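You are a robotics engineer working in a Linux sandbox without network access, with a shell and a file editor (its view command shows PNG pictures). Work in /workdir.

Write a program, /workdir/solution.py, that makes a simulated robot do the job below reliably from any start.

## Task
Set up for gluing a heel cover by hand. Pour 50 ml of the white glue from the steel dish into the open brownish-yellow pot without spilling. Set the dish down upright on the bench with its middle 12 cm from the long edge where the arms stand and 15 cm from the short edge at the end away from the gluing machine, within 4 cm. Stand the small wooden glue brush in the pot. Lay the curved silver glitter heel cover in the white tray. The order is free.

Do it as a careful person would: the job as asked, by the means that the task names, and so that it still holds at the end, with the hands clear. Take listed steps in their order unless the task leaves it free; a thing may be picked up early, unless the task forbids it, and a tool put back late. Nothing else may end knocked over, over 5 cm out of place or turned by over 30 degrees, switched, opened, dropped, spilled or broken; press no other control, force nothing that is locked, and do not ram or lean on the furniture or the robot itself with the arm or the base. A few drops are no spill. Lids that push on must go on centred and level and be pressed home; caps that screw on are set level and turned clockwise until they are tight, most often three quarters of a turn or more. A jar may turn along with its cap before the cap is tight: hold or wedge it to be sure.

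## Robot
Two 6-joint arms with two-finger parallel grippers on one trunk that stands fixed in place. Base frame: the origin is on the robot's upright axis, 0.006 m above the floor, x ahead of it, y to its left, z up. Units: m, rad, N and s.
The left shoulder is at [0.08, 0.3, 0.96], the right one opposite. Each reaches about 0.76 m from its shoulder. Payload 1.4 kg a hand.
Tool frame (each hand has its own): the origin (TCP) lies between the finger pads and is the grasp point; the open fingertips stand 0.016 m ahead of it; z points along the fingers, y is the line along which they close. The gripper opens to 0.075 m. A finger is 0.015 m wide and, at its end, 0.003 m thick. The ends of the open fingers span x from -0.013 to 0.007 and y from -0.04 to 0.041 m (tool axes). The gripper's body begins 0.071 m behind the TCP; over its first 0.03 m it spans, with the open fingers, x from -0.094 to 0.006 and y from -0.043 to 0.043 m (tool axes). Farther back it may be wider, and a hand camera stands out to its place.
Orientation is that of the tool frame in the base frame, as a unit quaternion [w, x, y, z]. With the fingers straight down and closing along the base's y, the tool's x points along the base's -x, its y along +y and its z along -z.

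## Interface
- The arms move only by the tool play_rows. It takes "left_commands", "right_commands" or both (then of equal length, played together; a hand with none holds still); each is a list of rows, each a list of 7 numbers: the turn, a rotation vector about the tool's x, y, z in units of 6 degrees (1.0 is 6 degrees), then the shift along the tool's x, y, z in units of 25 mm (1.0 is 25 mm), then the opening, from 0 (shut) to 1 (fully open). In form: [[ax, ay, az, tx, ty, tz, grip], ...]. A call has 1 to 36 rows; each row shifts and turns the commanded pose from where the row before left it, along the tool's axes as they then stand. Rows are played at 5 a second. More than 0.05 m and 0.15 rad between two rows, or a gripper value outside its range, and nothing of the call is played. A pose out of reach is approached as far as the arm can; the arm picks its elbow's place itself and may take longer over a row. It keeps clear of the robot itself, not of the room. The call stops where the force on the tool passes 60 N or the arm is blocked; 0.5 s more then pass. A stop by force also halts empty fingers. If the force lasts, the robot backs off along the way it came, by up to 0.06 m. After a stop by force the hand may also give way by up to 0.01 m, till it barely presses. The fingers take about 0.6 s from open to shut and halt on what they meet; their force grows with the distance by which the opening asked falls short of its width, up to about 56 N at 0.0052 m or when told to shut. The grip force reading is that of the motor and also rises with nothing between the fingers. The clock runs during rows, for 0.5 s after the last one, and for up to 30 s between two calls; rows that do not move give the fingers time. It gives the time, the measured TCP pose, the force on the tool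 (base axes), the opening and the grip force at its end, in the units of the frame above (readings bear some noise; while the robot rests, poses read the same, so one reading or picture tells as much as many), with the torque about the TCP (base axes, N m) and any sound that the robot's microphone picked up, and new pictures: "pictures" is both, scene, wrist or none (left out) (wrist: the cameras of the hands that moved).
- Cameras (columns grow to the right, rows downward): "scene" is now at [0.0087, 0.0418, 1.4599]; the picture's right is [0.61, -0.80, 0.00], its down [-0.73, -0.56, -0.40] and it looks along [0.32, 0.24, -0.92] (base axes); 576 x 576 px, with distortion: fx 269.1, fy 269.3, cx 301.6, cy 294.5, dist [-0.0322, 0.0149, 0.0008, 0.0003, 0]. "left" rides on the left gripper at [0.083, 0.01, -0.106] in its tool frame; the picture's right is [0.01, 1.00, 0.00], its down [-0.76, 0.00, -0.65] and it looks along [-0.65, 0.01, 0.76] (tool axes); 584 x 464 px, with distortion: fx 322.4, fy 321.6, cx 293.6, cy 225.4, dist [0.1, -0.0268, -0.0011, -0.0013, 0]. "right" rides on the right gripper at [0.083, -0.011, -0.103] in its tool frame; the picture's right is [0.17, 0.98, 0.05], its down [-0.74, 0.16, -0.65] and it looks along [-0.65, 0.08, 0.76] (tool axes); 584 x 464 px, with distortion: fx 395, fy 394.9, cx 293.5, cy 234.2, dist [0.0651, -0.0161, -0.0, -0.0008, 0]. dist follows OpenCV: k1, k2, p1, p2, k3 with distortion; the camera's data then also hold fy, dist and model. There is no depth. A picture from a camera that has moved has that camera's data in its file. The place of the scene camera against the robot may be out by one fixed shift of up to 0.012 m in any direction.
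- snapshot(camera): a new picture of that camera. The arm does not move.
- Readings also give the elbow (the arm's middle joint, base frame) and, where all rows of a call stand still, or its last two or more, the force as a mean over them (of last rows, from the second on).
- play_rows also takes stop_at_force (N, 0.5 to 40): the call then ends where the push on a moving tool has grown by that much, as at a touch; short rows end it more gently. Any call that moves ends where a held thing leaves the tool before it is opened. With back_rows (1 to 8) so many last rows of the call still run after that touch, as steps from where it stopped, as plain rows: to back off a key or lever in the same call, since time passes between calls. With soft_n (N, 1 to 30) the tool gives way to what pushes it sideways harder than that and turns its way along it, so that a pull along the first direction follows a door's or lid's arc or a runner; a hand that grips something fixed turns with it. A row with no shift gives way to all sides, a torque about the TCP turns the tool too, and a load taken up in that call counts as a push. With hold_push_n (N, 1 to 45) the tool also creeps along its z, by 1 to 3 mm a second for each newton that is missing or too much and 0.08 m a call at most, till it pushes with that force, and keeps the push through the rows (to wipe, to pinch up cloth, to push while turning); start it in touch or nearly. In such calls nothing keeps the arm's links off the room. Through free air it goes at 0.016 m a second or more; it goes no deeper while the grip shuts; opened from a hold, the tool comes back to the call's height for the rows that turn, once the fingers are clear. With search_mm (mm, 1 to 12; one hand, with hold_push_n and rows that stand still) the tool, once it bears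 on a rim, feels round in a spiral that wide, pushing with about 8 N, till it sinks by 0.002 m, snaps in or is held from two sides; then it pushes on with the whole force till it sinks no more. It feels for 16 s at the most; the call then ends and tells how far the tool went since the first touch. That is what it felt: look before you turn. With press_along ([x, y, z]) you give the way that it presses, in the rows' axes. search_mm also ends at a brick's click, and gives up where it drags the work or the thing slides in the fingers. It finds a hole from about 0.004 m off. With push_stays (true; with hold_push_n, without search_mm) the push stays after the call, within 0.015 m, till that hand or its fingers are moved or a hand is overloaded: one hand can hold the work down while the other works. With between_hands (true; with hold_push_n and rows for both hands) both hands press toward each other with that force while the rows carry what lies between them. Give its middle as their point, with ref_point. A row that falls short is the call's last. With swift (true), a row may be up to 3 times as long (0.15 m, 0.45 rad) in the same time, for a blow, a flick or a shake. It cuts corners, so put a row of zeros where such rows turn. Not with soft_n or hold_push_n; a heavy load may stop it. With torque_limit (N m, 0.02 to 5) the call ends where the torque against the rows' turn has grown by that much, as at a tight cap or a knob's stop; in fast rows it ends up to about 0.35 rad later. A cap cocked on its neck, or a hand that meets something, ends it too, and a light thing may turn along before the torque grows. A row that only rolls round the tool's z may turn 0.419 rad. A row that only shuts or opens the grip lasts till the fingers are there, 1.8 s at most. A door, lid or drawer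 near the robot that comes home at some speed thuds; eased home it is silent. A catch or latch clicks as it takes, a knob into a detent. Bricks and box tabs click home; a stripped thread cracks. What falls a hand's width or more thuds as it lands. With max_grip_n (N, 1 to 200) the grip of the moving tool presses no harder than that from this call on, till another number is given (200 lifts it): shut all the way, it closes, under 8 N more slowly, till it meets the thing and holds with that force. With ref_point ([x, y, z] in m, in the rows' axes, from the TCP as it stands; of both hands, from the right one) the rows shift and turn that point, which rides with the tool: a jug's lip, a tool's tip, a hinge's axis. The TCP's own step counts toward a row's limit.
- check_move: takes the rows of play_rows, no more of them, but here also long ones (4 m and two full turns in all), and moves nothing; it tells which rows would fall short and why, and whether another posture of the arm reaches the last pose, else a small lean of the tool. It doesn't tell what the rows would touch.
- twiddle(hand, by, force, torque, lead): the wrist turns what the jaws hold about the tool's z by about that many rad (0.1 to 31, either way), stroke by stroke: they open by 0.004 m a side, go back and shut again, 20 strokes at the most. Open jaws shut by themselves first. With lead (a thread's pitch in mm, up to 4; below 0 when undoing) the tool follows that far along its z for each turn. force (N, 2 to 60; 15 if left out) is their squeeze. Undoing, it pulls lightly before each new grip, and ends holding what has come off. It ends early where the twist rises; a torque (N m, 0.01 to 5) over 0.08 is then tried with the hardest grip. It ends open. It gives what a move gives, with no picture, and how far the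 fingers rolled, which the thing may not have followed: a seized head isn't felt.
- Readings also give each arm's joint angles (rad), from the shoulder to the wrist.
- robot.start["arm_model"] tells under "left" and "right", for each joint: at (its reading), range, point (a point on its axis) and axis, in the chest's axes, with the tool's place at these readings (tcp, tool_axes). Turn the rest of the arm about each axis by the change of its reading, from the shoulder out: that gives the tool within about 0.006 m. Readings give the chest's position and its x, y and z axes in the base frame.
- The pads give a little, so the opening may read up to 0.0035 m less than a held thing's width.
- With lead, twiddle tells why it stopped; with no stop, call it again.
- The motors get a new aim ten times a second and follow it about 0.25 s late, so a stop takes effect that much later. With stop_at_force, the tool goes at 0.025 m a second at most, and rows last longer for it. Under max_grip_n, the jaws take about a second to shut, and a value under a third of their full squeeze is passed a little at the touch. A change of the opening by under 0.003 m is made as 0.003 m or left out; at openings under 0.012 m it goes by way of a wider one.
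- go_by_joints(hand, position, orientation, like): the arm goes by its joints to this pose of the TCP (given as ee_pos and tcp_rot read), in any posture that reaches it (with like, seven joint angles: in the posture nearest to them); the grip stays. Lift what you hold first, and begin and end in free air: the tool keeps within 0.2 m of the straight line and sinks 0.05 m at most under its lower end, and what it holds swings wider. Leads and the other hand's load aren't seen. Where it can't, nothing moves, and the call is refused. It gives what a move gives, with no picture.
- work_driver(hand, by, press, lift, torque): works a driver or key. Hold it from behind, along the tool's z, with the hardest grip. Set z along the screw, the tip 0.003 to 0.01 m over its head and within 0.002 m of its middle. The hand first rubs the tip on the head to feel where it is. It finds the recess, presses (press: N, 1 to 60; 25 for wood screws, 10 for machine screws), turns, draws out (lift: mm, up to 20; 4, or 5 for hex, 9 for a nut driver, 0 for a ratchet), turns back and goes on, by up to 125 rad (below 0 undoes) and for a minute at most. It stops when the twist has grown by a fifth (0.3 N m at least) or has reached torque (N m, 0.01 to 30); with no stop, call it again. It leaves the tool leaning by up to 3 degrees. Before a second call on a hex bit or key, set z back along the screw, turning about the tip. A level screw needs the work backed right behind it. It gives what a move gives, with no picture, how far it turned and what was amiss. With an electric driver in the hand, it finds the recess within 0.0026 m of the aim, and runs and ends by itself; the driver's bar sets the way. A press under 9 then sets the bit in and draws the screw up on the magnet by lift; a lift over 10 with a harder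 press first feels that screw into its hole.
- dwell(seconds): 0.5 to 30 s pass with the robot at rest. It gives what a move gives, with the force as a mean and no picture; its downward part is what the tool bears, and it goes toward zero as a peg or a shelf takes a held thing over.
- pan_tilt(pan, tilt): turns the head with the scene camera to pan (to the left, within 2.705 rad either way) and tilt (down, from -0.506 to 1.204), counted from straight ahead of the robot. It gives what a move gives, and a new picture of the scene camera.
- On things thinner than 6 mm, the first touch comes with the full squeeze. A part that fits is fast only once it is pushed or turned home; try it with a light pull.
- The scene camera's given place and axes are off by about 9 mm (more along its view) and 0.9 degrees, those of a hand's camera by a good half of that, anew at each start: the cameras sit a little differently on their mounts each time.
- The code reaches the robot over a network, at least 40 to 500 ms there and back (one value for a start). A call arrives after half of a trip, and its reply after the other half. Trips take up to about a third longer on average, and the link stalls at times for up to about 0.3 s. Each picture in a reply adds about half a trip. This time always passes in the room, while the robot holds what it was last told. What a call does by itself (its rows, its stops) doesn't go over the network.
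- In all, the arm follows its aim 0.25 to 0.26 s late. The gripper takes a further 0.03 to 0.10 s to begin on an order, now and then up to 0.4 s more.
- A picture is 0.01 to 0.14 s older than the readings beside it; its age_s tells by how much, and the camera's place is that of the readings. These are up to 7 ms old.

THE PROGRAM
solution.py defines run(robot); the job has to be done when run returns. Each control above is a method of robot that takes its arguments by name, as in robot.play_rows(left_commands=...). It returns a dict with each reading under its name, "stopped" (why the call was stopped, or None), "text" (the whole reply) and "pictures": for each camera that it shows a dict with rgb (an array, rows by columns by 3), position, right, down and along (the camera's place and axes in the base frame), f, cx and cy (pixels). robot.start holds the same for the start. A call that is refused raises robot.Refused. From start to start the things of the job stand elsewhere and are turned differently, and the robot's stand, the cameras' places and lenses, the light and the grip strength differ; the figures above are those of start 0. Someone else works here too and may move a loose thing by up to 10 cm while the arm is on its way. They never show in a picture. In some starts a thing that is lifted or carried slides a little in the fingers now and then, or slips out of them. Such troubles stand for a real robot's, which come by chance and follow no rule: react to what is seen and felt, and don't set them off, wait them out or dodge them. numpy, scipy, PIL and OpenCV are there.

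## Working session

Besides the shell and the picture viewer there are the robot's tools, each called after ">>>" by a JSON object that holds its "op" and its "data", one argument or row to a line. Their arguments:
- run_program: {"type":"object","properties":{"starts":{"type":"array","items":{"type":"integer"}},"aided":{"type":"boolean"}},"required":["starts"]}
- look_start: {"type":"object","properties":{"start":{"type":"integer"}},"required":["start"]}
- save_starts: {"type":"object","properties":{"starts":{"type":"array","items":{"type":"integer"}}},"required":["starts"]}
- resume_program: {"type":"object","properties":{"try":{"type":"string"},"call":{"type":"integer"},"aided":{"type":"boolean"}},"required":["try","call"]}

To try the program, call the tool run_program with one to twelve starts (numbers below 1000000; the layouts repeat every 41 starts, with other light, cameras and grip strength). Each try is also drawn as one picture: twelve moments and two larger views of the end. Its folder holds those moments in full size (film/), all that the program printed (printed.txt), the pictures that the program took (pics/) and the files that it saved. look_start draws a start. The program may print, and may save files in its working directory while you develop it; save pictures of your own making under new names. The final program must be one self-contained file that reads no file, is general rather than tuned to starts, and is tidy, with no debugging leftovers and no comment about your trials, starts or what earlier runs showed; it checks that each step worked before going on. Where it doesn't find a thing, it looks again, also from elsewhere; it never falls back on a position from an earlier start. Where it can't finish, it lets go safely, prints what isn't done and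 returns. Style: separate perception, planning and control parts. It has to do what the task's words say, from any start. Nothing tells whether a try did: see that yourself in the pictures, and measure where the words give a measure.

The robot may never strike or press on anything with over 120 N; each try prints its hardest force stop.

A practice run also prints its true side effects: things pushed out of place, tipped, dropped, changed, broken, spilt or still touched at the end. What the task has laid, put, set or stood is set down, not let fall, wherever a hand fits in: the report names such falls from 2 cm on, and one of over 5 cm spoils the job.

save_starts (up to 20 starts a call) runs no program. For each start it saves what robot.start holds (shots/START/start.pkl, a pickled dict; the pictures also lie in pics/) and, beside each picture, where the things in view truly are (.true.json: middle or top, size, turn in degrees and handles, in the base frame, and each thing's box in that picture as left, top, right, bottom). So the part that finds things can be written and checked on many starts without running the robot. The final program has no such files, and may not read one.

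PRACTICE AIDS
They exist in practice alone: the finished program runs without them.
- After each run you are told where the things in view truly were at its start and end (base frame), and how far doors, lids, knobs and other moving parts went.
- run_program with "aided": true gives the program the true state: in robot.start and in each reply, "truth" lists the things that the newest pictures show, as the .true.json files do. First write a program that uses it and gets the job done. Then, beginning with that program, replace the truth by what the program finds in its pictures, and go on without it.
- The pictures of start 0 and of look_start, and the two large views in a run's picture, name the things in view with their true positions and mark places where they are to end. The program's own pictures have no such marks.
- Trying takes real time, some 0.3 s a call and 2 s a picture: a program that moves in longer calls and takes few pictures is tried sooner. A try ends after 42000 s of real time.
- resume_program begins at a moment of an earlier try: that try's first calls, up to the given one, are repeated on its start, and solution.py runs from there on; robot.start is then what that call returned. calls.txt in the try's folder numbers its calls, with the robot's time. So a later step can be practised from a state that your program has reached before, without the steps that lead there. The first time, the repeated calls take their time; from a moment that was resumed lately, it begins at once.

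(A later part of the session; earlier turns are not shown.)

```bash
cd /workdir && cat src/30_flat.py src/40_kin.py src/50_room.py
```

```text
# ---- things that lie flat ---------------------------------------------------
def mirrored(half, flip):
    """A closed outline from one half of it."""
    half = np.array(half, float) * 1e-3
    return tuple(map(tuple, np.vstack([half, half[::-1] * flip, half[:1]])))


def paleness(tone):
    return np.maximum(tone @ np.float32([0.3, -1.0, 1.0]), -0.05)


def yellowness(tone):
    return np.maximum(tone @ np.float32([0.3, 0.0, -1.0]), -0.05)


# Outlines run anticlockwise (mm).  The brush's head is toward +x, the cover's back toward +y.
Pattern = namedtuple("Pattern", "name outline height feature least")
COVER = Pattern("heel cover", mirrored(
    [(0, -14.5), (20, -16.5), (40, -22), (73, -30), (79, -19), (80, -8), (60, 2), (40, 9), (20, 13),
     (0, 14.5)], [-1, 1]), 0.001, paleness, 0.55)
BRUSH = Pattern("brush", mirrored(
    [(-57.5, -3), (-30, -4.8), (0, -4.6), (13, -3.8), (14, -7.5), (31, -7.5), (57.5, -9.5)],
    [1, -1]), BRUSH_RADIUS, yellowness, 0.5)
TRAY = Pattern("tray", mirrored(
    [(-85, -38), (-82, -46), (-73, -50), (73, -50), (82, -46), (85, -38)], [1, -1]), TRAY_SIZE[2], paleness, 0.5)

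Sighting = namedtuple("Sighting", "pose size score")


def along_outline(outline, spacing):
    """Evenly spaced points of an outline and its inward normals there."""
    run = np.r_[0, np.cumsum(np.linalg.norm(np.diff(outline, axis=0), axis=1))]
    marks = np.linspace(0, run[-1], int(run[-1] / spacing) + 2)
    points = np.c_[np.interp(marks, run, outline[:, 0]), np.interp(marks, run, outline[:, 1])]
    return (points[1:] + points[:-1]) / 2, unit(np.diff(points, axis=0)) @ [[0, 1], [-1, 0]]


class Chart:
    """A view redrawn from above, as if all that it shows lay in one level plane."""

    def __init__(self, view, frame, xs, ys, cell):
        self.frame, self.cell, self.corner = frame, cell, np.array([xs[0], ys[0]])
        self.x, self.y = np.meshgrid(np.arange(*xs, cell), np.arange(*ys, cell))
        self.points = frame.to_world(np.stack([self.x, self.y, 0 * self.x], -1))
        pixels = view.project(self.points)
        self.shown = view.shows(pixels)
        self.tone = tones(sample(blur(view.rgb, 0.6), pixels))

    def slopes(self, feature, soft=0.15):
        """The feature's gradient, with all clear edges of about unit length."""
        smooth = blur(feature, 1.0)
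        slope = np.stack([cv2.Sobel(smooth, -1, 1, 0), cv2.Sobel(smooth, -1, 0, 1)], -1)
        weight = morph(self.shown, cv2.MORPH_ERODE, 1) / (np.linalg.norm(slope, axis=-1) + soft)
        return (slope * weight[..., None]).astype(np.float32)

    def match(self, outline, slopes, angles, allowed=True):
        """Where an outline, higher inside than outside, best follows the slopes."""
        points, normals = along_outline(outline, self.cell)
        half = int(np.linalg.norm(points, axis=1).max() / self.cell) + 1
        best = (-1.0,)
        for angle in angles:
            spin = turn_z(angle)[:2, :2].T
            columns, rows = (np.round(points @ spin / self.cell).astype(int) + half).T
            kernel = np.zeros((2 * half + 1, 2 * half + 1, 2), np.float32)
            np.add.at(kernel, (rows, columns), normals @ spin)
            score = allowed * sum(cv2.filter2D(slopes[..., i], -1, kernel[..., i],
                                               borderType=cv2.BORDER_CONSTANT) for i in range(2))
            at = score.argmax()
            best = max(best, (score.flat[at], self.x.flat[at], self.y.flat[at], angle))

        def cells(x):
            return (points @ turn_z(x[2])[:2, :2].T * x[3] + x[:2] - self.corner) / self.cell

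        def agreement(x):
            return (sample(slopes, cells(x)) * (normals @ turn_z(x[2])[:2, :2].T)).sum(1).mean()

        start = np.r_[best[1:], 1.0]
        steps = np.vstack([np.zeros(4), np.diag([self.cell, self.cell, 0.03, 0.03])])
        x = minimize(lambda x: 4 * (x[3] - 1) ** 2 - agreement(x), start, method="Nelder-Mead",
                     options=dict(initial_simplex=start + steps, xatol=2e-4, fatol=1e-3)).x
        shown = sample(self.shown.astype(np.float32), cells(x)).mean()
        return Sighting(self.frame @ Pose(np.r_[x[:2], 0], turn_z(x[2])), x[3],
                        agreement(x) / max(shown, 0.7))


class Bench(namedtuple("Bench", "frame scale")):
    """The bench top.  Its frame is at the front corner away from the machine, y to the back."""

    @property
    def z(self):
        return self.frame.p[2]

    @property
    def strip(self):
        return STRIP_WIDTH * self.scale

    @property
    def goal(self):
        return self.frame.to_world([-GOAL_FROM_END, GOAL_FROM_FRONT, 0])

    def chart(self, view, height, near=None, reach=0.0):
        """A chart of the bare strip, or of a part of it, with tones taken against the wood's."""
        middle = self.frame.to_world([-0.5, 0.15, 0]) if near is None else near
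        cell = np.clip(0.7 * np.linalg.norm(middle - view.pose.p) / view.lens[0, 0], 0.0015, 0.0025)
        x, y, _ = self.frame.to_local(middle)
        wide, deep = (0.6, 0.28) if near is None else (reach, reach)
        chart = Chart(view, self.frame.raised(height), (x - wide, x + wide), (y - deep, y + deep), cell)
        bare = chart.tone[chart.shown & (chart.y > 0) & (chart.y < self.strip) & (chart.x < 0)]
        if len(bare) < 500:
            return None
        warmth = bare[:, 1] - bare[:, 2]
        chart.tone -= np.median(bare[warmth >= np.percentile(warmth, 25)], axis=0)
        return chart


def find_flat(view, bench, pattern, near=None, reach=0.12):
    """The pose of a flat thing on the bench, or None."""
    chart = bench.chart(view, pattern.height * bench.scale, near, reach + 0.1)
    if chart is None:
        return None
    chart.shown &= (chart.y > -0.06) & (chart.x < -0.005)
    found = chart.match(np.multiply(pattern.outline, bench.scale), chart.slopes(pattern.feature(chart.tone)),
                        np.radians(np.arange(0, 180 if pattern is TRAY else 360, 5)),
                        (chart.y > -0.015) & (chart.x < -0.04))
    return found if found.score > pattern.least else None


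def find_edge(chart, axis, around, span):
    """Where, near a guess, the colour changes along a whole straight line of the chart."""
    tone, shown = (a if axis == 0 else a.swapaxes(0, 1) for a in (chart.tone, chart.shown))
    across, along = (chart.x[0], chart.y[:, 0]) if axis == 0 else (chart.y[:, 0], chart.x[0])
    rows = (along > span[0]) & (along < span[1])
    smooth = cv2.blur(tone[rows], (1, 9)) * np.float32([0.5, 2, 2])
    step = np.linalg.norm(smooth[:, 4:] - smooth[:, :-4], axis=-1)
    step *= shown[rows, 4:] & shown[rows, :-4]
    strength = (step / (step + 0.15)).mean(0) * np.exp(-((across[2:-2] - around) / 0.03) ** 2)
    peak = slice(max(strength.argmax() - 2, 0), strength.argmax() + 3)
    return np.average(across[2:-2][peak], weights=strength[peak] ** 4 + 1e-12)


def find_bench(view):
    """The bench, from the corner of its white mat and its own edges, or None."""
    chart = Chart(view, Pose(UP * BENCH_HEIGHT, np.eye(3)), (0.1, 1.5), (-0.8, 0.7), 0.005)
    usual, bright = np.percentile(chart.tone[chart.shown, 0], [40, 97])
    white = np.clip(((chart.tone[..., 0] - usual) / (bright - usual) - 0.3) * 2, 0, 1) * chart.shown
    middle = np.array([-0.2, 0.1])
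    corner = np.array([(-0.6, 0.0), (0.0, 0.0), (0.0, 0.45)]) - middle
    mat = chart.match(corner, chart.slopes(white, 0.8), np.radians(np.arange(-135, 0, 1.5)),
                      blur(white, 12) > 0.15)
    if mat.score < 0.3:
        return None
    frame = mat.pose @ Pose(np.r_[-middle * mat.size - [0, STRIP_WIDTH], 0], np.eye(3))
    chart = Chart(view, frame, (-0.65, 0.1), (-0.1, 0.36), 0.002)
    front, back = (find_edge(chart, 1, y, (-0.6, -0.02)) for y in (0.0, STRIP_WIDTH))
    corner = frame.to_world([find_edge(chart, 0, 0.005, (0.02, 0.24)), front, 0])
    # A larger bench is also higher, so the strip's apparent width gives both.
    eye = view.pose.p[2]
    size = (back - front) / STRIP_WIDTH / (eye - BENCH_HEIGHT)
    scale = size * eye / (1 + size * BENCH_HEIGHT)
    return Bench(Pose(view.at_height(corner, BENCH_HEIGHT * scale), frame.R), scale)


def find_vessel(view, bench, shape, near=None, reach=0.12):
    """A vessel that stands on the bench, found by its colour and then its outline, or None."""
    chart = bench.chart(view, shape.height * bench.scale * 0.6, near, reach + 0.05)
    if chart is None:
        return None
    if shape is POT:
        like = np.clip(-chart.tone[..., 2] / 0.8, 0, 1) * (chart.tone[..., 0] < 0.15) * chart.shown
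    else:
        like = np.clip(paleness(chart.tone) / 0.25, 0, 1) * chart.shown
    inner, outer = (cv2.filter2D(like, -1, kernel / kernel.sum())
                    for kernel in (disc(shape.top * 0.95 / chart.cell), disc(shape.top * 1.5 / chart.cell)))
    score = (inner - outer) * ((chart.y > 0) & (chart.y < bench.strip + 0.05) & (chart.x < 0))
    finder, found = VesselFinder(view), []
    while score.max() > 0.1 and len(found) < 5:
        spot = chart.points.reshape(-1, 3)[score.argmax()]
        score[np.linalg.norm(chart.points - spot, axis=-1) < 0.06] = 0
        guess = Vessel(shape, bench.scale, spot + UP * shape.height * bench.scale * 0.4,
                       level=0.022 if shape is DISH else None)
        vessel = finder.find_filled(guess, 0.025) if shape is DISH else finder.find(guess, 0.025)
        if vessel and abs(vessel.centre[2] - guess.centre[2]) > 0.12 * (view.pose.p[2] - bench.z):
            vessel = None
        if vessel and vessel.support > 0.85:
            return vessel
        found.append(vessel)
    return max((v for v in found if v and v.support > 0.68), key=lambda v: v.support, default=None)


# =============================================================================
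# Planning
# =============================================================================
class Kinematics:
    """Closed-form kinematics of one arm.

    Its angles are: swing, shoulder, elbow, wrist pitch, wrist yaw and roll.
    """

    def __init__(self, model, chest):
        used = [0, 1, 3, 4, 5, 6]
        point = np.array(model["point"])[used] + chest
        axis = np.array(model["axis"])[used]
        tool = Pose(np.array(model["tcp"]) + chest, np.array(model["tool_axes"]).T)
        wrist = point[4] + axis[4] * ((point[5] - point[4]) @ axis[4])
        self.base = np.r_[point[0, :2], point[1, 2]]
        self.lengths = [apart(point[0], point[1]), np.linalg.norm(point[2] - point[1]),
                        np.linalg.norm(point[3] - point[2]), np.linalg.norm(wrist - point[3])]
        self.wrist = tool.to_local(wrist)
        now = self.angles(tool)
        link = turn_z(now[0]) @ turn_y(now[1:4].sum())
        own_axes = [UP, link[:, 1], link[:, 1], link[:, 1], link[:, 0], tool.R[:, 2]]
        sign = np.sign((axis * own_axes).sum(1))
        room = np.array(model["range"])[used] - np.array(model["at"])[used, None]
        self.low, self.high = np.sort(now[:, None] + sign[:, None] * room, axis=1).T
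        self.low[2] = 0.2       # the elbow stays bent

    def angles(self, tool):
        offset, upper, fore, link = self.lengths
        x, y, z = tool.p + tool.R @ self.wrist - self.base
        swing = math.atan2(y, x)
        axes = turn_z(-swing) @ tool.R
        pitch = math.atan2(axes[0, 2], axes[2, 2]) % (2 * math.pi)
        out, rise = math.hypot(x, y) - offset - link * math.sin(pitch), z - link * math.cos(pitch)
        cosine = (out * out + rise * rise - upper ** 2 - fore ** 2) / (2 * upper * fore)
        if abs(cosine) > 1:
            return None
        elbow = math.acos(cosine)
        shoulder = math.atan2(out, rise) - math.atan2(fore * math.sin(elbow), upper + fore * cosine)
        return np.array([swing, shoulder, elbow, pitch - shoulder - elbow,
                         -math.asin(min(1.0, max(-1.0, axes[1, 2]))), math.atan2(axes[1, 0], axes[1, 1])])

    def joints(self, angles):
        """Where the shoulder, the elbow and the two wrist joints are."""
        slopes = np.r_[math.pi / 2, np.cumsum(angles[1:4])]
        out, rise = np.cumsum(self.lengths * np.sin(slopes)), np.cumsum(self.lengths * np.cos(slopes))
        return self.base + out[:, None] * heading(angles[0]) + rise[:, None] * UP

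    def tool(self, angles):
        axes = turn_z(angles[0]) @ turn_y(angles[1:4].sum()) @ turn_x(angles[4]) @ turn_z(angles[5])
        return Pose(self.joints(angles)[-1] - axes @ self.wrist, axes)

    def slack(self, tool):
        """How far (rad) the joint nearest its end is from it; below 0 if out of reach."""
        angles = self.angles(tool)
        return -1.0 if angles is None else min((angles - self.low).min(), (self.high - angles).min())


class ArmModel:
    """An arm's reach and bulk, and what has been learnt about the errors of its readings."""

    # Sections of a finger: z, x from, x to, thickness.
    FINGER = np.array([(0.016, -0.001, 0.007, 0.003), (-0.010, -0.016, 0.003, 0.012),
                       (-0.040, -0.042, -0.004, 0.028), (-0.071, -0.075, -0.011, 0.044)])

    def __init__(self, kinematics, camera):
        self.kinematics = kinematics
        self.mount = camera.pose            # the hand camera in the tool's frame, as given
        top = camera.rays([camera.lens[0, 2], 12])[0]
        self.sight_limit = math.atan2(-top[0], top[2])      # the picture's top, from the tool's z
        self.camera_shift = np.zeros(3)     # the error of that place
        self.droop = np.zeros(3)            # read against true orientation, in the arm's plane
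        self.offset = np.zeros(3)           # true against read position

    def error(self, tool):
        swing = bearing(tool.to_world(self.kinematics.wrist) - self.kinematics.base)
        return turn(turn_z(swing) @ self.droop)

    def as_read(self, tool):
        return Pose(tool.p - self.offset, self.error(tool.shifted(-self.offset)) @ tool.R)

    def as_true(self, tool):
        return Pose(tool.p + self.offset, self.error(tool).T @ tool.R)

    def learn_upright(self, tool, seen_up):
        """Correct the droop from how a plumb line appears with the tool at this pose."""
        swing = bearing(tool.to_world(self.kinematics.wrist) - self.kinematics.base)
        self.droop = self.droop + turn_z(-swing) @ turn_vector(turn_onto(UP, seen_up))

    def camera(self, tool):
        return tool @ self.mount.shifted(self.camera_shift)

    def slack(self, tool):
        return self.kinematics.slack(self.as_read(tool))

    def outward(self, point):
        return bearing(point - self.kinematics.base)

    def hand_hulls(self, opening, margin=0.002):
        """Convex parts that cover the fingers and the gripper's body (tool axes)."""
        hulls = [np.array(list(itertools.product((-0.094, 0.012), (-0.09, 0.09), (-0.064, -0.10))))]
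        for side in (-1, 1):
            for pair in zip(self.FINGER, self.FINGER[1:]):
                hulls.append(np.array([(x, side * (opening / 2 + y), z + margin) for z, a, b, thick in pair
                                       for x in (a - margin, b + margin) for y in (-margin, thick + margin)]))
        return hulls

    def hand_balls(self, opening):
        """Balls (x, y, z, radius in tool axes) that cover the hand but for the fingers' ends."""
        balls = [(-0.044, 0, -0.125, 0.036), (*(self.mount.p - self.mount.R[:, 2] * 0.01), 0.026),
                 (0.035, 0, -0.105, 0.018)]
        for side in (-1, 1):
            balls += [(-0.014, side * (opening / 2 + 0.008), -0.026, 0.014),
                      (-0.032, side * (opening / 2 + 0.018), -0.055, 0.023)]
            balls += [(x, side * 0.028, -0.087, 0.021) for x in (-0.078, -0.044, -0.010)]
        return np.array(balls)

    def balls(self, tool, opening):
        """Balls that cover the hand and the arm (base frame)."""
        hand = self.hand_balls(opening)
        hand[:, :3] = tool.to_world(hand[:, :3])
        angles = self.kinematics.angles(self.as_read(tool))
        if angles is None:
            return hand
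        shoulder, elbow, pitch, wrist = self.kinematics.joints(angles)
        arm = np.vstack([np.linspace(shoulder, elbow, 6)[3:], np.linspace(elbow, pitch, 6)[1:], [wrist]])
        return np.vstack([hand, np.c_[arm, np.full(len(arm), 0.048)]])


# ---- the room and free moves ------------------------------------------------
TRUNK = np.array([(-0.1, -0.415, 0.85), (0.172, 0.415, 0.895)])      # the plate that bears the arms
# Boxes in the bench's frame at scale 1: the top, then what stands on the mat, the machine, the shelves.
BENCH_BOXES = np.array([[(-1.5, 0.0, -0.8), (0.0, 1.0, 0.0)], [(-1.5, 0.23, 0.0), (0.0, 1.0, 0.025)],
                        [(-0.2, 0.27, 0.0), (0.0, 1.0, 0.045)], [(-1.5, 0.27, 0.0), (-0.55, 1.0, 0.09)],
                        [(-1.5, 0.45, 0.0), (0.0, 1.0, 0.13)], [(-0.3, 0.45, 0.0), (0.0, 1.0, 0.25)],
                        [(-1.5, 0.45, 0.0), (-1.15, 1.0, 0.40)], [(0.2, 0.0, -0.8), (0.8, 1.0, 0.8)]])


def box_distance(points, box):
    beyond = np.maximum(box[0] - points, points - box[1])
    return np.linalg.norm(np.maximum(beyond, 0), axis=-1) + np.minimum(beyond.max(-1), 0)


def as_balls(points, radius):
    return np.c_[points, np.broadcast_to(radius, len(points))]


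def ball_distance(points, balls):
    return (np.linalg.norm(points[:, None] - balls[:, :3], axis=2) - balls[:, 3]).min(1)


def share_in_sight(eye, points, balls):
    """The share of the points that no ball hides from the eye."""
    rays, centres = unit(points - eye), balls[:, :3] - eye
    along = np.clip(rays @ centres.T, 0, np.linalg.norm(points - eye, axis=1)[:, None])
    return (np.linalg.norm(rays[:, None] * along[..., None] - centres, axis=2) > balls[:, 3]).all(1).mean()


def box_corners(box):
    return np.array(list(itertools.product(*np.transpose(box))))


def vessel_distance(points, vessel):
    """Distance to a vessel, taken as solid."""
    x, y, z = vessel.frame.to_local(points).T
    radius = vessel.radius + vessel.flare * np.clip(z, -vessel.height, 0)
    beyond = np.c_[np.hypot(x, y) - radius, np.maximum(z, -vessel.height - z)]
    return np.linalg.norm(np.maximum(beyond, 0), axis=1) + np.minimum(beyond.max(1), 0)


class Room:
    """What an arm has to keep clear of: the bench, the things on it and the other arm."""

    def __init__(self, bench, places, balls):
        self.bench, self.tray, self.balls = bench, places.get(TRAY), balls
        self.vessels = [place for place in places.values() if isinstance(place, Vessel)]
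        if BRUSH in places:
            line = np.linspace(-0.45, 0.45, 7)[:, None] * [BRUSH_LENGTH, 0, 0]
            self.balls = np.vstack([balls, as_balls(places[BRUSH].to_world(line), 0.007)])

    def clearance(self, balls):
        points = balls[:, :3]
        gaps = [box_distance(points, TRUNK), ball_distance(points, self.balls)]
        gaps += [vessel_distance(points, vessel) for vessel in self.vessels]
        if self.bench is None:
            gaps.append(points[:, 2] - BENCH_HEIGHT - 0.16)
        else:
            local = self.bench.frame.to_local(points)[:, None]
            gaps.append(box_distance(local, BENCH_BOXES.swapaxes(0, 1) * self.bench.scale).min(1))
        if self.tray is not None:
            local = self.tray.to_local(points)
            aside = box_distance(local[:, :2], np.outer([-0.5, 0.5], TRAY_SIZE[:2] * self.bench.scale))
            gaps.append(np.hypot(aside, np.maximum(local[:, 2], 0)))
        return (np.min(gaps, axis=0) - balls[:, 3]).min()


def straight(start, end):
    """Closely spaced poses on the straight way between two."""
    distance, angle = start.gap(end)
    count = int(max(distance / 0.02, angle / 0.12)) + 1
    return [start.toward(end, share) for share in np.linspace(0, 1, count + 1)]


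def tip_balls(opening):
    return np.array([(0.0, side * (opening / 2 + 0.003), 0.006, 0.010) for side in (-1, 1)])


def free_gap(model, room, tool, opening, load=np.zeros((0, 4))):
    """The clearance of the whole arm, with its fingertips and a load (balls in tool axes)."""
    ends = np.vstack([tip_balls(opening), load])
    return room.clearance(np.vstack([model.balls(tool, opening), np.c_[tool.to_world(ends[:, :3]), ends[:, 3]]]))


def plan_route(model, room, start, goal, opening, load=np.zeros((0, 4))):
    """A way through free air by the joints, arched over whatever is in between."""
    first, last = (model.kinematics.angles(model.as_read(pose)) for pose in (start, goal))
    if first is None or last is None:
        raise Trouble("a pose is out of reach")
    shares = np.linspace(0, 1, int(abs(last - first).max() / 0.08) + 6)
    ends = [min(free_gap(model, room, pose, opening, load) - 0.003, 0.03) for pose in (start, goal)]
    wanted = np.interp(shares, [0, 0.3, 0.7, 1], [ends[0], 0.03, 0.03, ends[1]])
    if start.gap(goal)[0] < 0.05:
        wanted = np.minimum(wanted, min(ends))
    routes = []
    for arch in np.arange(0, 0.65, 0.08):
        angles = first + shares[:, None] * (last - first)
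        angles[:, 1] -= arch * abs(np.sin(np.pi * shares)) ** 0.6
        poses = [model.as_true(model.kinematics.tool(a)) for a in angles]
        spare = min(free_gap(model, room, pose, opening, load) - least for pose, least in zip(poses, wanted))
        if spare >= 0:
            return poses[1:-1] + [goal]
        routes.append((spare, poses[1:-1] + [goal]))
    spare, poses = max(routes, key=lambda route: route[0])
    if spare < -0.02:
        raise Trouble("no clear way for the arm")
    return poses


def hand_axes(outward, pitch=0.0, roll=0.0):
    """Fingers down with the camera toward the shoulder, then leant outward and rolled."""
    return turn_z(outward) @ turn_y(-pitch) @ FINGERS_DOWN @ turn_z(roll)


def plan_rest(model):
    """Where an arm waits, high and out of the head camera's way."""
    swing, out = (0.4, 0.29) if model.kinematics.base[1] > 0 else (-0.95, 0.30)
    return Pose(model.kinematics.base + heading(swing) * out + UP * 0.06, hand_axes(swing, 0.15))


def plan_look(model, room, target, radius, distance, slope=radians(25)):
    """A pose whose camera shows a thing past the fingers, if it can from so far and so much off plumb."""
    outward, shares = model.outward(target), np.linspace(0.1, 0.7, 7)
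    options = itertools.product((0, 0.15, 0.3, 0.6), np.arange(-1, 6) * 0.08, *[np.arange(-7, 9) * math.pi / 8] * 2)
    for farther, flatter, aside, roll in sorted(options, key=lambda option: np.abs(option) @ [3, 4, 0.4, 0.15]):
        length = distance * (1 + farther)
        slant = max(radians(22), model.sight_limit + math.asin(radius / length))
        sight = hand_axes(outward + aside, slope + flatter, roll)
        eye, axes = target - sight[:, 2] * length, sight @ turn_y(slant)
        tool = Pose(eye - axes @ model.mount.p, axes)
        if model.slack(tool) > 0.12 and free_gap(model, room, tool, FULL_OPENING) > 0.03 \
                and (box_distance(eye + np.outer(shares, target - eye), TRUNK) > shares * radius).all():
            return tool
    raise Trouble("no pose to look from")
```

```bash
cd /workdir && cat src/60_plans.py src/70_arm.py
```

```text
# ---- grasps and placings ----------------------------------------------------
def reaches(model, *poses):
    return all(model.slack(pose) > 0.07 for pose in poses)


def tightness(gap, ample):
    """A cost that grows as a clearance shrinks below an ample one."""
    return max(0.0, 1 - gap / ample) ** 2


def lifted(model, room, pose, height):
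    """The pose raised, and drawn toward the shoulder or off the trunk as far as need be, or None."""
    inward = -heading(model.outward(pose.p))
    for aside in (0, inward * 0.15, inward * 0.3, heading(0) * 0.3, heading(0) * 0.6):
        option = pose.shifted((UP + aside) * height)
        if reaches(model, option) and min(room.clearance(model.balls(pose.toward(option, share), 0.01))
                                          for share in (0.5, 1)) > 0.006:
            return option
    return None


def cheapest(options):
    """The option whose first entry, its cost, is least; None if there is no possible one."""
    return min((option for option in options if option and option[0] < math.inf),
               key=lambda option: option[0], default=None)


# The cover is pinched up into a fold, with both fingertips pressing on it.
FOLD_OPENING = 0.060
FOLD_PRESS = 0.026      # how far the command goes beyond the touch
FOLD_LIFT = 0.11
FOLD_POINT = np.array([0.002, 0.0, TIP_AHEAD])
FOLD_LOAD = np.array([(0.0, side * 0.03, 0.055, 0.025) for side in (-1, 1)])

CoverPlan = namedtuple("CoverPlan", "cost grasp flip pitch")


def fold_pose(cover, flip, pitch, lean=0.0):
    axes = cover.R @ turn_z(flip + math.pi / 2) @ turn_x(lean) @ turn_y(-pitch) @ FINGERS_DOWN
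    return Pose(cover.to_world([0, -0.003, 0]) - axes @ FOLD_POINT, axes)


def plan_laying(model, room, tray, flip, pitch):
    """The cost and tool pose for laying the held cover along the tray, or None."""
    options = []
    changes = itertools.product((0, -0.15, 0.15), np.arange(-3, 4) * 0.17, np.arange(-2, 3) * 0.12, (0, -0.01, 0.01))
    for cost, (skew, more, lean, aside) in sorted((np.abs(c) @ [2, 1.2, 3, 30], c) for c in changes):
        if options and cost > cheapest(options)[0]:
            break
        for end in (0, math.pi):
            cover = tray @ Pose(UP * (0.004 - TRAY_SIZE[2]) * room.bench.scale, turn_z(end + skew))
            tool = fold_pose(cover.shifted(cover.R[:, 1] * (0.010 + aside)), flip, pitch + more, lean)
            if reaches(model, tool.raised(0.05), tool.raised(-0.015)):
                gap = room.clearance(model.balls(tool, FOLD_OPENING))
                if gap > 0.003 and lifted(model, room, tool, FOLD_LIFT):
                    options.append((cost + 3 * tightness(gap, 0.015), tool))
    return cheapest(options)


def plan_cover(model, room, cover, tray):
    """How an arm best takes the cover to the tray, or None."""
    options = []
    for pitch, flip in itertools.product((0, 0.17, -0.17, 0.34, -0.34, 0.51, -0.51), (0, math.pi)):
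        grasp = fold_pose(cover, flip, pitch)
        gap = room.clearance(model.balls(grasp, FOLD_OPENING))
        cost = 1.5 * abs(pitch) + 3 * tightness(gap, 0.015) + tightness(model.slack(grasp), 0.3)
        if gap < 0.002 or options and cost > cheapest(options).cost:
            continue
        if reaches(model, grasp.raised(-FOLD_PRESS - 0.015), grasp, grasp.raised(0.045)) \
                and lifted(model, room, grasp, FOLD_LIFT):
            laying = plan_laying(model, room, tray, flip, pitch)
            if laying:
                options.append(CoverPlan(cost + laying[0], grasp, flip, pitch))
    return cheapest(options)


# The brush is taken near its handle's end, if it can be with the fingers slanted toward its head.
BRUSH_OPENING = 0.026
BRUSH_HOLD = 0.016      # from the handle's end
BRUSH_LIFT = 0.07
REGRASP_COST = 1.0

BrushPlan = namedtuple("BrushPlan", "cost grasp stopover")      # with a stopover it is laid down and taken anew


def brush_load(in_hand, scale):
    return as_balls(in_hand.to_world(np.outer([-0.4, 0, 0.22, 0.42], [BRUSH_LENGTH * scale, 0, 0])), 0.011)


def brush_hold(scale, flip, slant, from_end=BRUSH_HOLD):
    """The tool's pose in the frame of the brush."""
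    axes = turn_y(-slant) @ turn_z(flip) @ FINGERS_DOWN
    tips = [from_end - BRUSH_LENGTH * scale / 2, 0, -BRUSH_RADIUS]
    return Pose(tips - axes @ [0.001 - 0.006 * axes[2, 0], 0, TIP_AHEAD], axes)


def plan_standing(model, room, pot, in_hand):
    """The cost and tool pose for standing the held brush in the pot, or None."""
    options = []
    floor = pot.centre - UP * POT.depth * pot.scale
    slants = [(0.0, 0.0)] + list(itertools.product((0.15, 0.28), np.arange(8) * math.pi / 4))
    for drop, (slant, side), spin in itertools.product((0.002, 0.009), slants, np.arange(18) * math.pi / 9):
        cost = 40 * drop + abs(slant - 0.15)
        if options and cost > cheapest(options)[0]:
            continue
        axes = turn(heading(side) * slant) @ turn_z(spin) @ turn_y(math.pi / 2)
        middle = floor + UP * (drop - axes[2, 0] * BRUSH_LENGTH * pot.scale / 2) - axes[:, 0] * FLAT * 0.02
        tool = Pose(middle, axes) @ in_hand.inverse()
        if reaches(model, tool, tool.raised(pot.height + 0.025)):
            gap = room.clearance(model.balls(tool, BRUSH_OPENING))
            if gap > 0.002:
                options.append((cost + 3 * tightness(gap, 0.014) + tightness(model.slack(tool), 0.3), tool))
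    return cheapest(options)


def cost_at_brush(model, room, tool):
    """What it costs to have the fingers round the lying brush; infinite if they can't be."""
    if not (reaches(model, tool.raised(0.04), tool.raised(-0.015)) and lifted(model, room, tool, BRUSH_LIFT)):
        return math.inf
    gap = min(room.clearance(model.balls(tool.raised(z), BRUSH_OPENING)) for z in (0, 0.04))
    return 3 * tightness(gap, 0.012) if gap > 0.002 else math.inf


def plan_stopover(model, room, brush, holds):
    """How to lay the brush where one of the holds, given with their costs, can be had, or None."""
    bench, grasps, best = room.bench, [], None
    for from_end, flip, slant, lean in itertools.product((0.05, 0.02), (0, math.pi), np.arange(-4, 5) * 0.2,
                                                         np.arange(-3, 4) * 0.13):
        grasp = brush @ Pose(np.zeros(3), turn_x(lean)) @ brush_hold(bench.scale, flip, slant, from_end)
        grasps.append((cost_at_brush(model, room, grasp) + 2 * abs(lean) + 0.3 * abs(slant), grasp))
    grasps = [option for option in sorted(grasps, key=lambda option: option[0]) if option[0] < math.inf]
    for x, y, way in itertools.product(np.arange(-0.6, -0.25, 0.05), (0.07, 0.11, 0.15), np.arange(-4, 5) * 0.4):
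        spot = bench.frame.to_world([x, y, BRUSH_RADIUS])
        laid = Pose(spot, turn_z(model.outward(spot) + way))
        if room.clearance(brush_load(laid.raised(0.026), bench.scale)) < 0.018:
            continue
        onward = min(cost + cost_at_brush(model, room, laid @ hold) for cost, hold in holds)
        for cost, grasp in grasps[:8]:
            cost += onward + apart(spot, brush.p) + REGRASP_COST
            if cost < (best.cost if best else math.inf):
                stopover = laid @ brush.inverse() @ grasp
                best = cheapest([best, BrushPlan(cost + cost_at_brush(model, room, stopover), grasp, stopover)])
    return best


def plan_brush(model, room, brush, pot):
    """How to take the brush to the pot, or None.  The room is without the brush."""
    holds, options = [], []
    for flip, slant in itertools.product((0, math.pi), np.arange(-1, 5) * 0.2):
        hold = brush_hold(pot.scale, flip, slant)
        standing = plan_standing(model, room, pot, hold.inverse())
        if standing:
            holds.append((standing[0] + 0.5 * abs(slant - 0.6), hold))
    for (cost, hold), lean in itertools.product(holds, np.arange(-2, 3) * 0.14):
        grasp = brush @ Pose(np.zeros(3), turn_x(lean)) @ hold
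        options.append(BrushPlan(cost + 2 * abs(lean) + cost_at_brush(model, room, grasp), grasp, None))
    direct = cheapest(options)
    if holds and (direct is None or direct.cost > cheapest(holds)[0] + REGRASP_COST):
        options.append(plan_stopover(model, room, brush, sorted(holds, key=lambda option: option[0])[:4]))
    return cheapest(options)


# The dish is held by its wall, above the glue, and tipped over the far side of its rim.
WALL_OPENING = 0.028
DISH_LIFT = 0.11
WALL_POINT = np.array([0.0, 0.0, 0.008])
GLUE_HEAD = 0.0028      # how high glue stands over the lip without running
LIP_BEYOND = 0.010      # the lip's place past the pot's middle, as glue runs back under it
POUR_GAP = 0.010        # between the dish's foot and the pot's rim

Pour = namedtuple("Pour", "cost lip bearing")    # the lip's way from the dish's middle, in tool axes
DishPlan = namedtuple("DishPlan", "cost grasp pour")


def tilt_keeping(dish, ml):
    """The tilt at which so much glue stays in the dish."""
    most = radians(72)
    if dish.capacity(most, GLUE_HEAD) > ml:
        return most
    return brentq(lambda tilt: dish.capacity(tilt, GLUE_HEAD) - ml, 0.0, most, xtol=1e-3)


def wall_grasp(dish, side, pitch, flip):
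    slope = math.atan(dish.flare)
    axes = turn_z(side) @ turn_y(slope) @ turn_z(flip + math.pi / 2) @ turn_y(-pitch) @ FINGERS_DOWN
    overlap = 0.008 * math.cos(pitch) + 0.007 * abs(math.sin(pitch))
    depth = np.clip(dish.level * dish.scale - 0.005, 0.011, 0.017) - overlap
    return Pose(dish.wall(side, depth / dish.scale) - axes @ WALL_POINT, axes)


def backed_off(grasp, by):
    """A pose on the way along which the fingers come onto the dish's wall."""
    return grasp.shifted(unit(UP - grasp.R[:, 1] * grasp.R[2, 1] - grasp.R[:, 2] * 0.7) * by)


def pour_pose(in_hand, pour, pot, tilt):
    """The tool pose that holds the dish at a tilt with its lip over the pot."""
    across = unit(np.cross(in_hand.axis, pour.lip))
    out = np.cross(across, in_hand.axis)
    lip = Pose(in_hand.centre + out * in_hand.radius, np.c_[out, across, in_hand.axis])
    under = max(in_hand.height * (math.cos(tilt) - in_hand.flare * math.sin(tilt)), 0.008)
    place = pot.centre + heading(pour.bearing) * LIP_BEYOND + UP * (under + POUR_GAP)
    return Pose(place, turn_z(pour.bearing) @ turn_y(tilt)) @ lip.inverse()


def plan_pour(model, room, in_hand, pot, tilt, eye):
    """Over which side of the dish and in which direction to pour, in sight of an eye, or None."""
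    options = []
    opposite = unit(in_hand.centre - WALL_POINT)
    for aside, toward in itertools.product(np.arange(-3, 4) * 0.4, np.arange(24) * math.pi / 12):
        pour = Pour(0.0, turn(in_hand.axis * aside) @ opposite, toward)
        poses = [pour_pose(in_hand, pour, pot, angle) for angle in np.linspace(tilt + 0.12, 0, 4)]
        if min(map(model.slack, poses + [poses[-1].raised(0.03)])) < 0.12:
            continue
        bodies = [model.balls(pose, 0.0) for pose in poses]
        gap = min(map(room.clearance, bodies))
        if gap > 0.012:
            seen = min(share_in_sight(eye, np.vstack([pot.hull(count=8), in_hand.carried(pose).hull(count=8)]), body)
                       for pose, body in zip(poses, bodies))
            options.append(pour._replace(cost=0.25 * abs(aside) + 2 * (1 - seen) + 2 * tightness(gap, 0.035)
                                         + 2 * tightness(min(map(model.slack, poses)), 0.4)))
    return cheapest(options)


def level_carry(model, room, in_hand, start, end):
    """Tool poses that take the dish, level and high over the bench, to above a pose."""
    first, last = (model.kinematics.angles(model.as_read(pose)) for pose in (start, end))
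    if first is None or last is None:
        raise Trouble("a pose is out of reach")
    ends = np.array([pose.to_world(in_hand.centre) for pose in (start, end)])
    ends[:, 2] = np.maximum(ends[:, 2], room.bench.z + in_hand.height + DISH_LIFT)
    poses = []
    for angles, centre in zip(np.linspace(first, last, 16), np.linspace(*ends, 16)):
        axes = model.as_true(model.kinematics.tool(angles)).R
        axes = turn_onto(axes @ in_hand.axis, UP) @ axes
        pose = Pose(centre - axes @ in_hand.centre, axes)
        nearer = (pose.shifted(-heading(model.outward(pose.p)) * by) for by in np.arange(0, 0.12, 0.005))
        poses.append(next((option for option in nearer if reaches(model, option)), None))
        if poses[-1] is None or room.clearance(model.balls(poses[-1], 0.0)) < 0:
            raise Trouble("no clear way for the dish")
    return poses


def plan_set_down(model, room, in_hand, tool, spot):
    """The cost and tool pose for standing the held dish at a spot or close by, or None."""
    options = []
    level = turn_onto(tool.R @ in_hand.axis, UP) @ tool.R
    shifts = [np.zeros(3)] + [heading(a * math.pi / 4) * by for a in range(8) for by in (0.01, 0.02)]
    for shift in shifts:
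        centre = spot + shift + UP * in_hand.height
        rim = in_hand.but(centre=centre, axis=UP).wall(np.arange(12)[:, None] * math.pi / 6, [0, 0.028])
        free = room.clearance(as_balls(rim.reshape(-1, 3), 0.0))
        cost = 60 * np.linalg.norm(shift) + 3 * tightness(free, 0.011)
        if free < 0.002 or options and cost > cheapest(options)[0]:
            continue
        for spin in np.arange(-6, 7) * 0.25:
            axes = turn_z(spin) @ level
            pose = Pose(centre - axes @ in_hand.centre, axes)
            if reaches(model, pose.raised(-0.012), pose, backed_off(pose, 0.04)) and lifted(model, room, pose, DISH_LIFT):
                gap = room.clearance(model.balls(pose, WALL_OPENING))
                if gap > 0.004:
                    options.append((cost + 0.1 * abs(spin) + 2 * tightness(gap, 0.02)
                                    + tightness(model.slack(pose), 0.3), pose))
    return cheapest(options)


def plan_dish(model, room, dish, pot, tilt, eye):
    """A grasp of the dish that lets it be poured and set down, or None.  The room is without the dish."""
    grasps = []
    for side, pitch, flip in itertools.product(np.arange(24) * math.pi / 12, np.arange(7) * 0.17, (0, math.pi)):
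        grasp = wall_grasp(dish, side, pitch, flip)
        if reaches(model, grasp, backed_off(grasp, 0.08)) and lifted(model, room, grasp, DISH_LIFT):
            gap = min(room.clearance(model.balls(backed_off(grasp, by), WALL_OPENING)) for by in (0, 0.04, 0.08))
            if gap > 0.005:
                grasps.append((0.8 * pitch + 2 * tightness(gap, 0.025) + tightness(model.slack(grasp), 0.3), grasp))
    options = []
    for cost, grasp in sorted(grasps, key=lambda option: option[0]):
        if len(options) >= 8 or options and cost > cheapest(options).cost:
            break
        in_hand = dish.carried(grasp.inverse())
        down = plan_set_down(model, room, in_hand, grasp, room.bench.goal)
        pour = down and plan_pour(model, room, in_hand, pot, tilt, eye)
        if pour:
            options.append(DishPlan(cost + down[0] + pour.cost, grasp, pour))
    return cheapest(options)


def plan_watch(model, room, pot):
    """A pose from which a hand's camera looks into the pot and at the air above it."""
    return plan_look(model, room, pot.centre, 0.085, 0.35, radians(33))


# =============================================================================
# Control
# =============================================================================
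ROW_TIME, ROW_TURN, ROW_SHIFT, MOST_ROWS = 0.2, radians(6), 0.025, 36


class Link:
    """The robot's controls, with the latest readings kept."""

    def __init__(self, robot):
        self.robot, self.readings = robot, dict(robot.start)

    def call(self, control, **arguments):
        try:
            reply = getattr(self.robot, control)(**arguments)
        except self.robot.Refused as refusal:
            raise Trouble(f"the robot refused {control}: {refusal}") from refusal
        self.readings.update(reply)
        return reply


def paced(poses, speed, spin):
    """One pose a row along a path, easing in and out of the given top speeds."""
    gaps = [a.gap(b) for a, b in zip(poses, poses[1:])]
    times = np.r_[0, np.cumsum([max(distance / speed, angle / spin, 1e-6) for distance, angle in gaps])]
    count = math.ceil(times[-1] / ROW_TIME + 1.0)
    pace = np.minimum(np.minimum(np.arange(count), np.arange(count)[::-1]) * 0.5 + 0.5, 1.0)
    places = np.interp(np.cumsum(pace) / pace.sum() * times[-1], times, np.arange(len(poses)))
    legs = np.minimum(places.astype(int), len(poses) - 2)
    return [poses[leg].toward(poses[leg + 1], place - leg) for leg, place in zip(legs, places)]


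class Arm:
    """Moves one arm through true poses and reads its sensors."""

    def __init__(self, link, side):
        self.link, self.side = link, side
        start = link.readings
        self.aim = self.read_pose           # the commanded pose
        self.trim = np.zeros(3)             # added to commands, against the joints' friction
        self.grip = self.opening            # the commanded opening
        camera = View(start["pictures"].get(side) or link.call("snapshot", camera=side)["pictures"][side])
        camera.pose = self.aim.inverse() @ camera.pose
        self.model = ArmModel(Kinematics(start["arm_model"][side], np.array(start["chest position"])), camera)
        self.camera_shifts = []

    def reading(self, name):
        return self.link.readings[f"{self.side}_{name}"]

    @property
    def read_pose(self):
        return Pose(np.array(self.reading("ee_pos"), float),
                    Rotation.from_quat(np.roll(self.reading("tcp_rot"), -1)).as_matrix())

    @property
    def pose(self):
        return self.model.as_true(self.read_pose)

    @property
    def goal(self):
        """The true pose that was last asked for."""
        return self.model.as_true(self.aim).shifted(-self.trim)

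    @property
    def opening(self):
        return self.reading("grip_width")

    @property
    def balls(self):
        return self.model.balls(self.pose, self.opening)

    def play(self, aims):
        """Send one row for each commanded pose."""
        for first in range(0, len(aims), MOST_ROWS):
            rows = []
            for aim in aims[first:first + MOST_ROWS]:
                step, self.aim = self.aim.inverse() @ aim, aim
                rows.append(np.r_[turn_vector(step.R) / ROW_TURN, step.p / ROW_SHIFT,
                                  np.clip(self.grip / FULL_OPENING, 0, 1)].tolist())
            reply = self.link.call("play_rows", **{f"{self.side}_commands": rows})
            if reply["stopped"] or "out of reach" in reply["text"]:
                self.stay()
                raise Trouble(f"the {self.side} arm stopped: {reply['stopped'] or 'out of reach'}")

    def stay(self):
        """Make the present pose the commanded one."""
        self.aim, self.trim = self.read_pose, np.zeros(3)
        with suppress(Trouble):
            self.link.call("go_by_joints", hand=self.side, position=self.reading("ee_pos"),
                           orientation=self.reading("tcp_rot"), like=self.reading("joint angles"))

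    def follow(self, *paths, speed=0.1, spin=0.5, wait=0.0):
        """Go along paths (each a pose or a list of poses), slowing down between them."""
        aims = [self.aim]
        for path in paths:
            poses = [path] if isinstance(path, Pose) else path
            aims += paced([aims[-1]] + [self.model.as_read(p.shifted(self.trim)) for p in poses], speed, spin)
        if min(map(self.model.kinematics.slack, aims[1:])) < min(self.model.kinematics.slack(self.aim), 0):
            raise Trouble(f"a move is out of the {self.side} arm's reach")
        self.play(aims[1:] + aims[-1:] * round(wait / ROW_TIME))

    def travel(self, room, goal, load=np.zeros((0, 4))):
        """Go to a pose through free air."""
        route = plan_route(self.model, room, self.goal, goal, max(self.opening, self.grip), load)
        self.trim = np.zeros(3)
        self.follow(route, speed=0.22, spin=0.7)

    def settle(self, within=0.002):
        """Take up what friction has left of the way to the goal."""
        goal = self.goal
        for _ in range(3):
            miss = goal.p - self.pose.p
            if np.linalg.norm(miss) < within or np.linalg.norm(self.trim + miss) > 0.025:
                return
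            self.trim = self.trim + 0.85 * miss
            self.follow(goal)

    def touch_down(self, pose, beyond):
        """Sink to a pose, and at most so far beyond it, till the hand just bears on something."""
        self.follow(pose.raised(0.010), speed=0.05)
        self.settle()
        for depth in np.arange(0.004, beyond + 1e-6, 0.004):
            self.follow(pose.raised(-depth), speed=0.025)
            borne = self.pose.p[2] - self.goal.p[2]
            if borne > 0.0035:
                self.follow(self.goal.raised(borne - 0.002))
                return True
        return False

    def press_evenly(self, depth):
        """Press down, and lean sideways till both fingertips bear alike."""
        self.follow(self.goal.raised(-depth), speed=0.04)
        moments = []
        while len(moments) < 12 and (len(moments) < 3 or abs(np.mean(moments[-3:])) > 0.07):
            moments.append(self.pose.R[:, 0] @ self.reading("moment"))
            lean = turn(self.pose.R[:, 0] * np.clip(0.045 * moments[-1], -0.018, 0.018))
            self.follow(self.goal.turned(lean, self.goal.to_world(FOLD_POINT)))

    def set_grip(self, opening, step=FULL_OPENING):
        """Open or shut the fingers, in steps if it has to be gentle."""
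        count = max(1, math.ceil(abs(opening - self.grip) / step))
        for self.grip in np.linspace(self.grip, opening, count + 1)[1:]:
            self.play([self.aim])
        self.play([self.aim])

    def look(self):
        """A view from the hand's camera, at its true pose and with the hand masked."""
        view = View(self.link.call("snapshot", camera=self.side)["pictures"][self.side])
        view.pose = self.pose @ self.model.mount
        if self.opening > 0.045 and len(self.camera_shifts) < 5:
            shift = camera_offset(view, self.pose, self.opening)
            if shift is not None:
                self.camera_shifts.append(shift)
                self.model.camera_shift = np.median(self.camera_shifts, axis=0)
        view.pose = self.model.camera(self.pose)
        for hull in self.model.hand_hulls(self.opening):
            view.hide(self.pose.to_world(hull))
        return view
```

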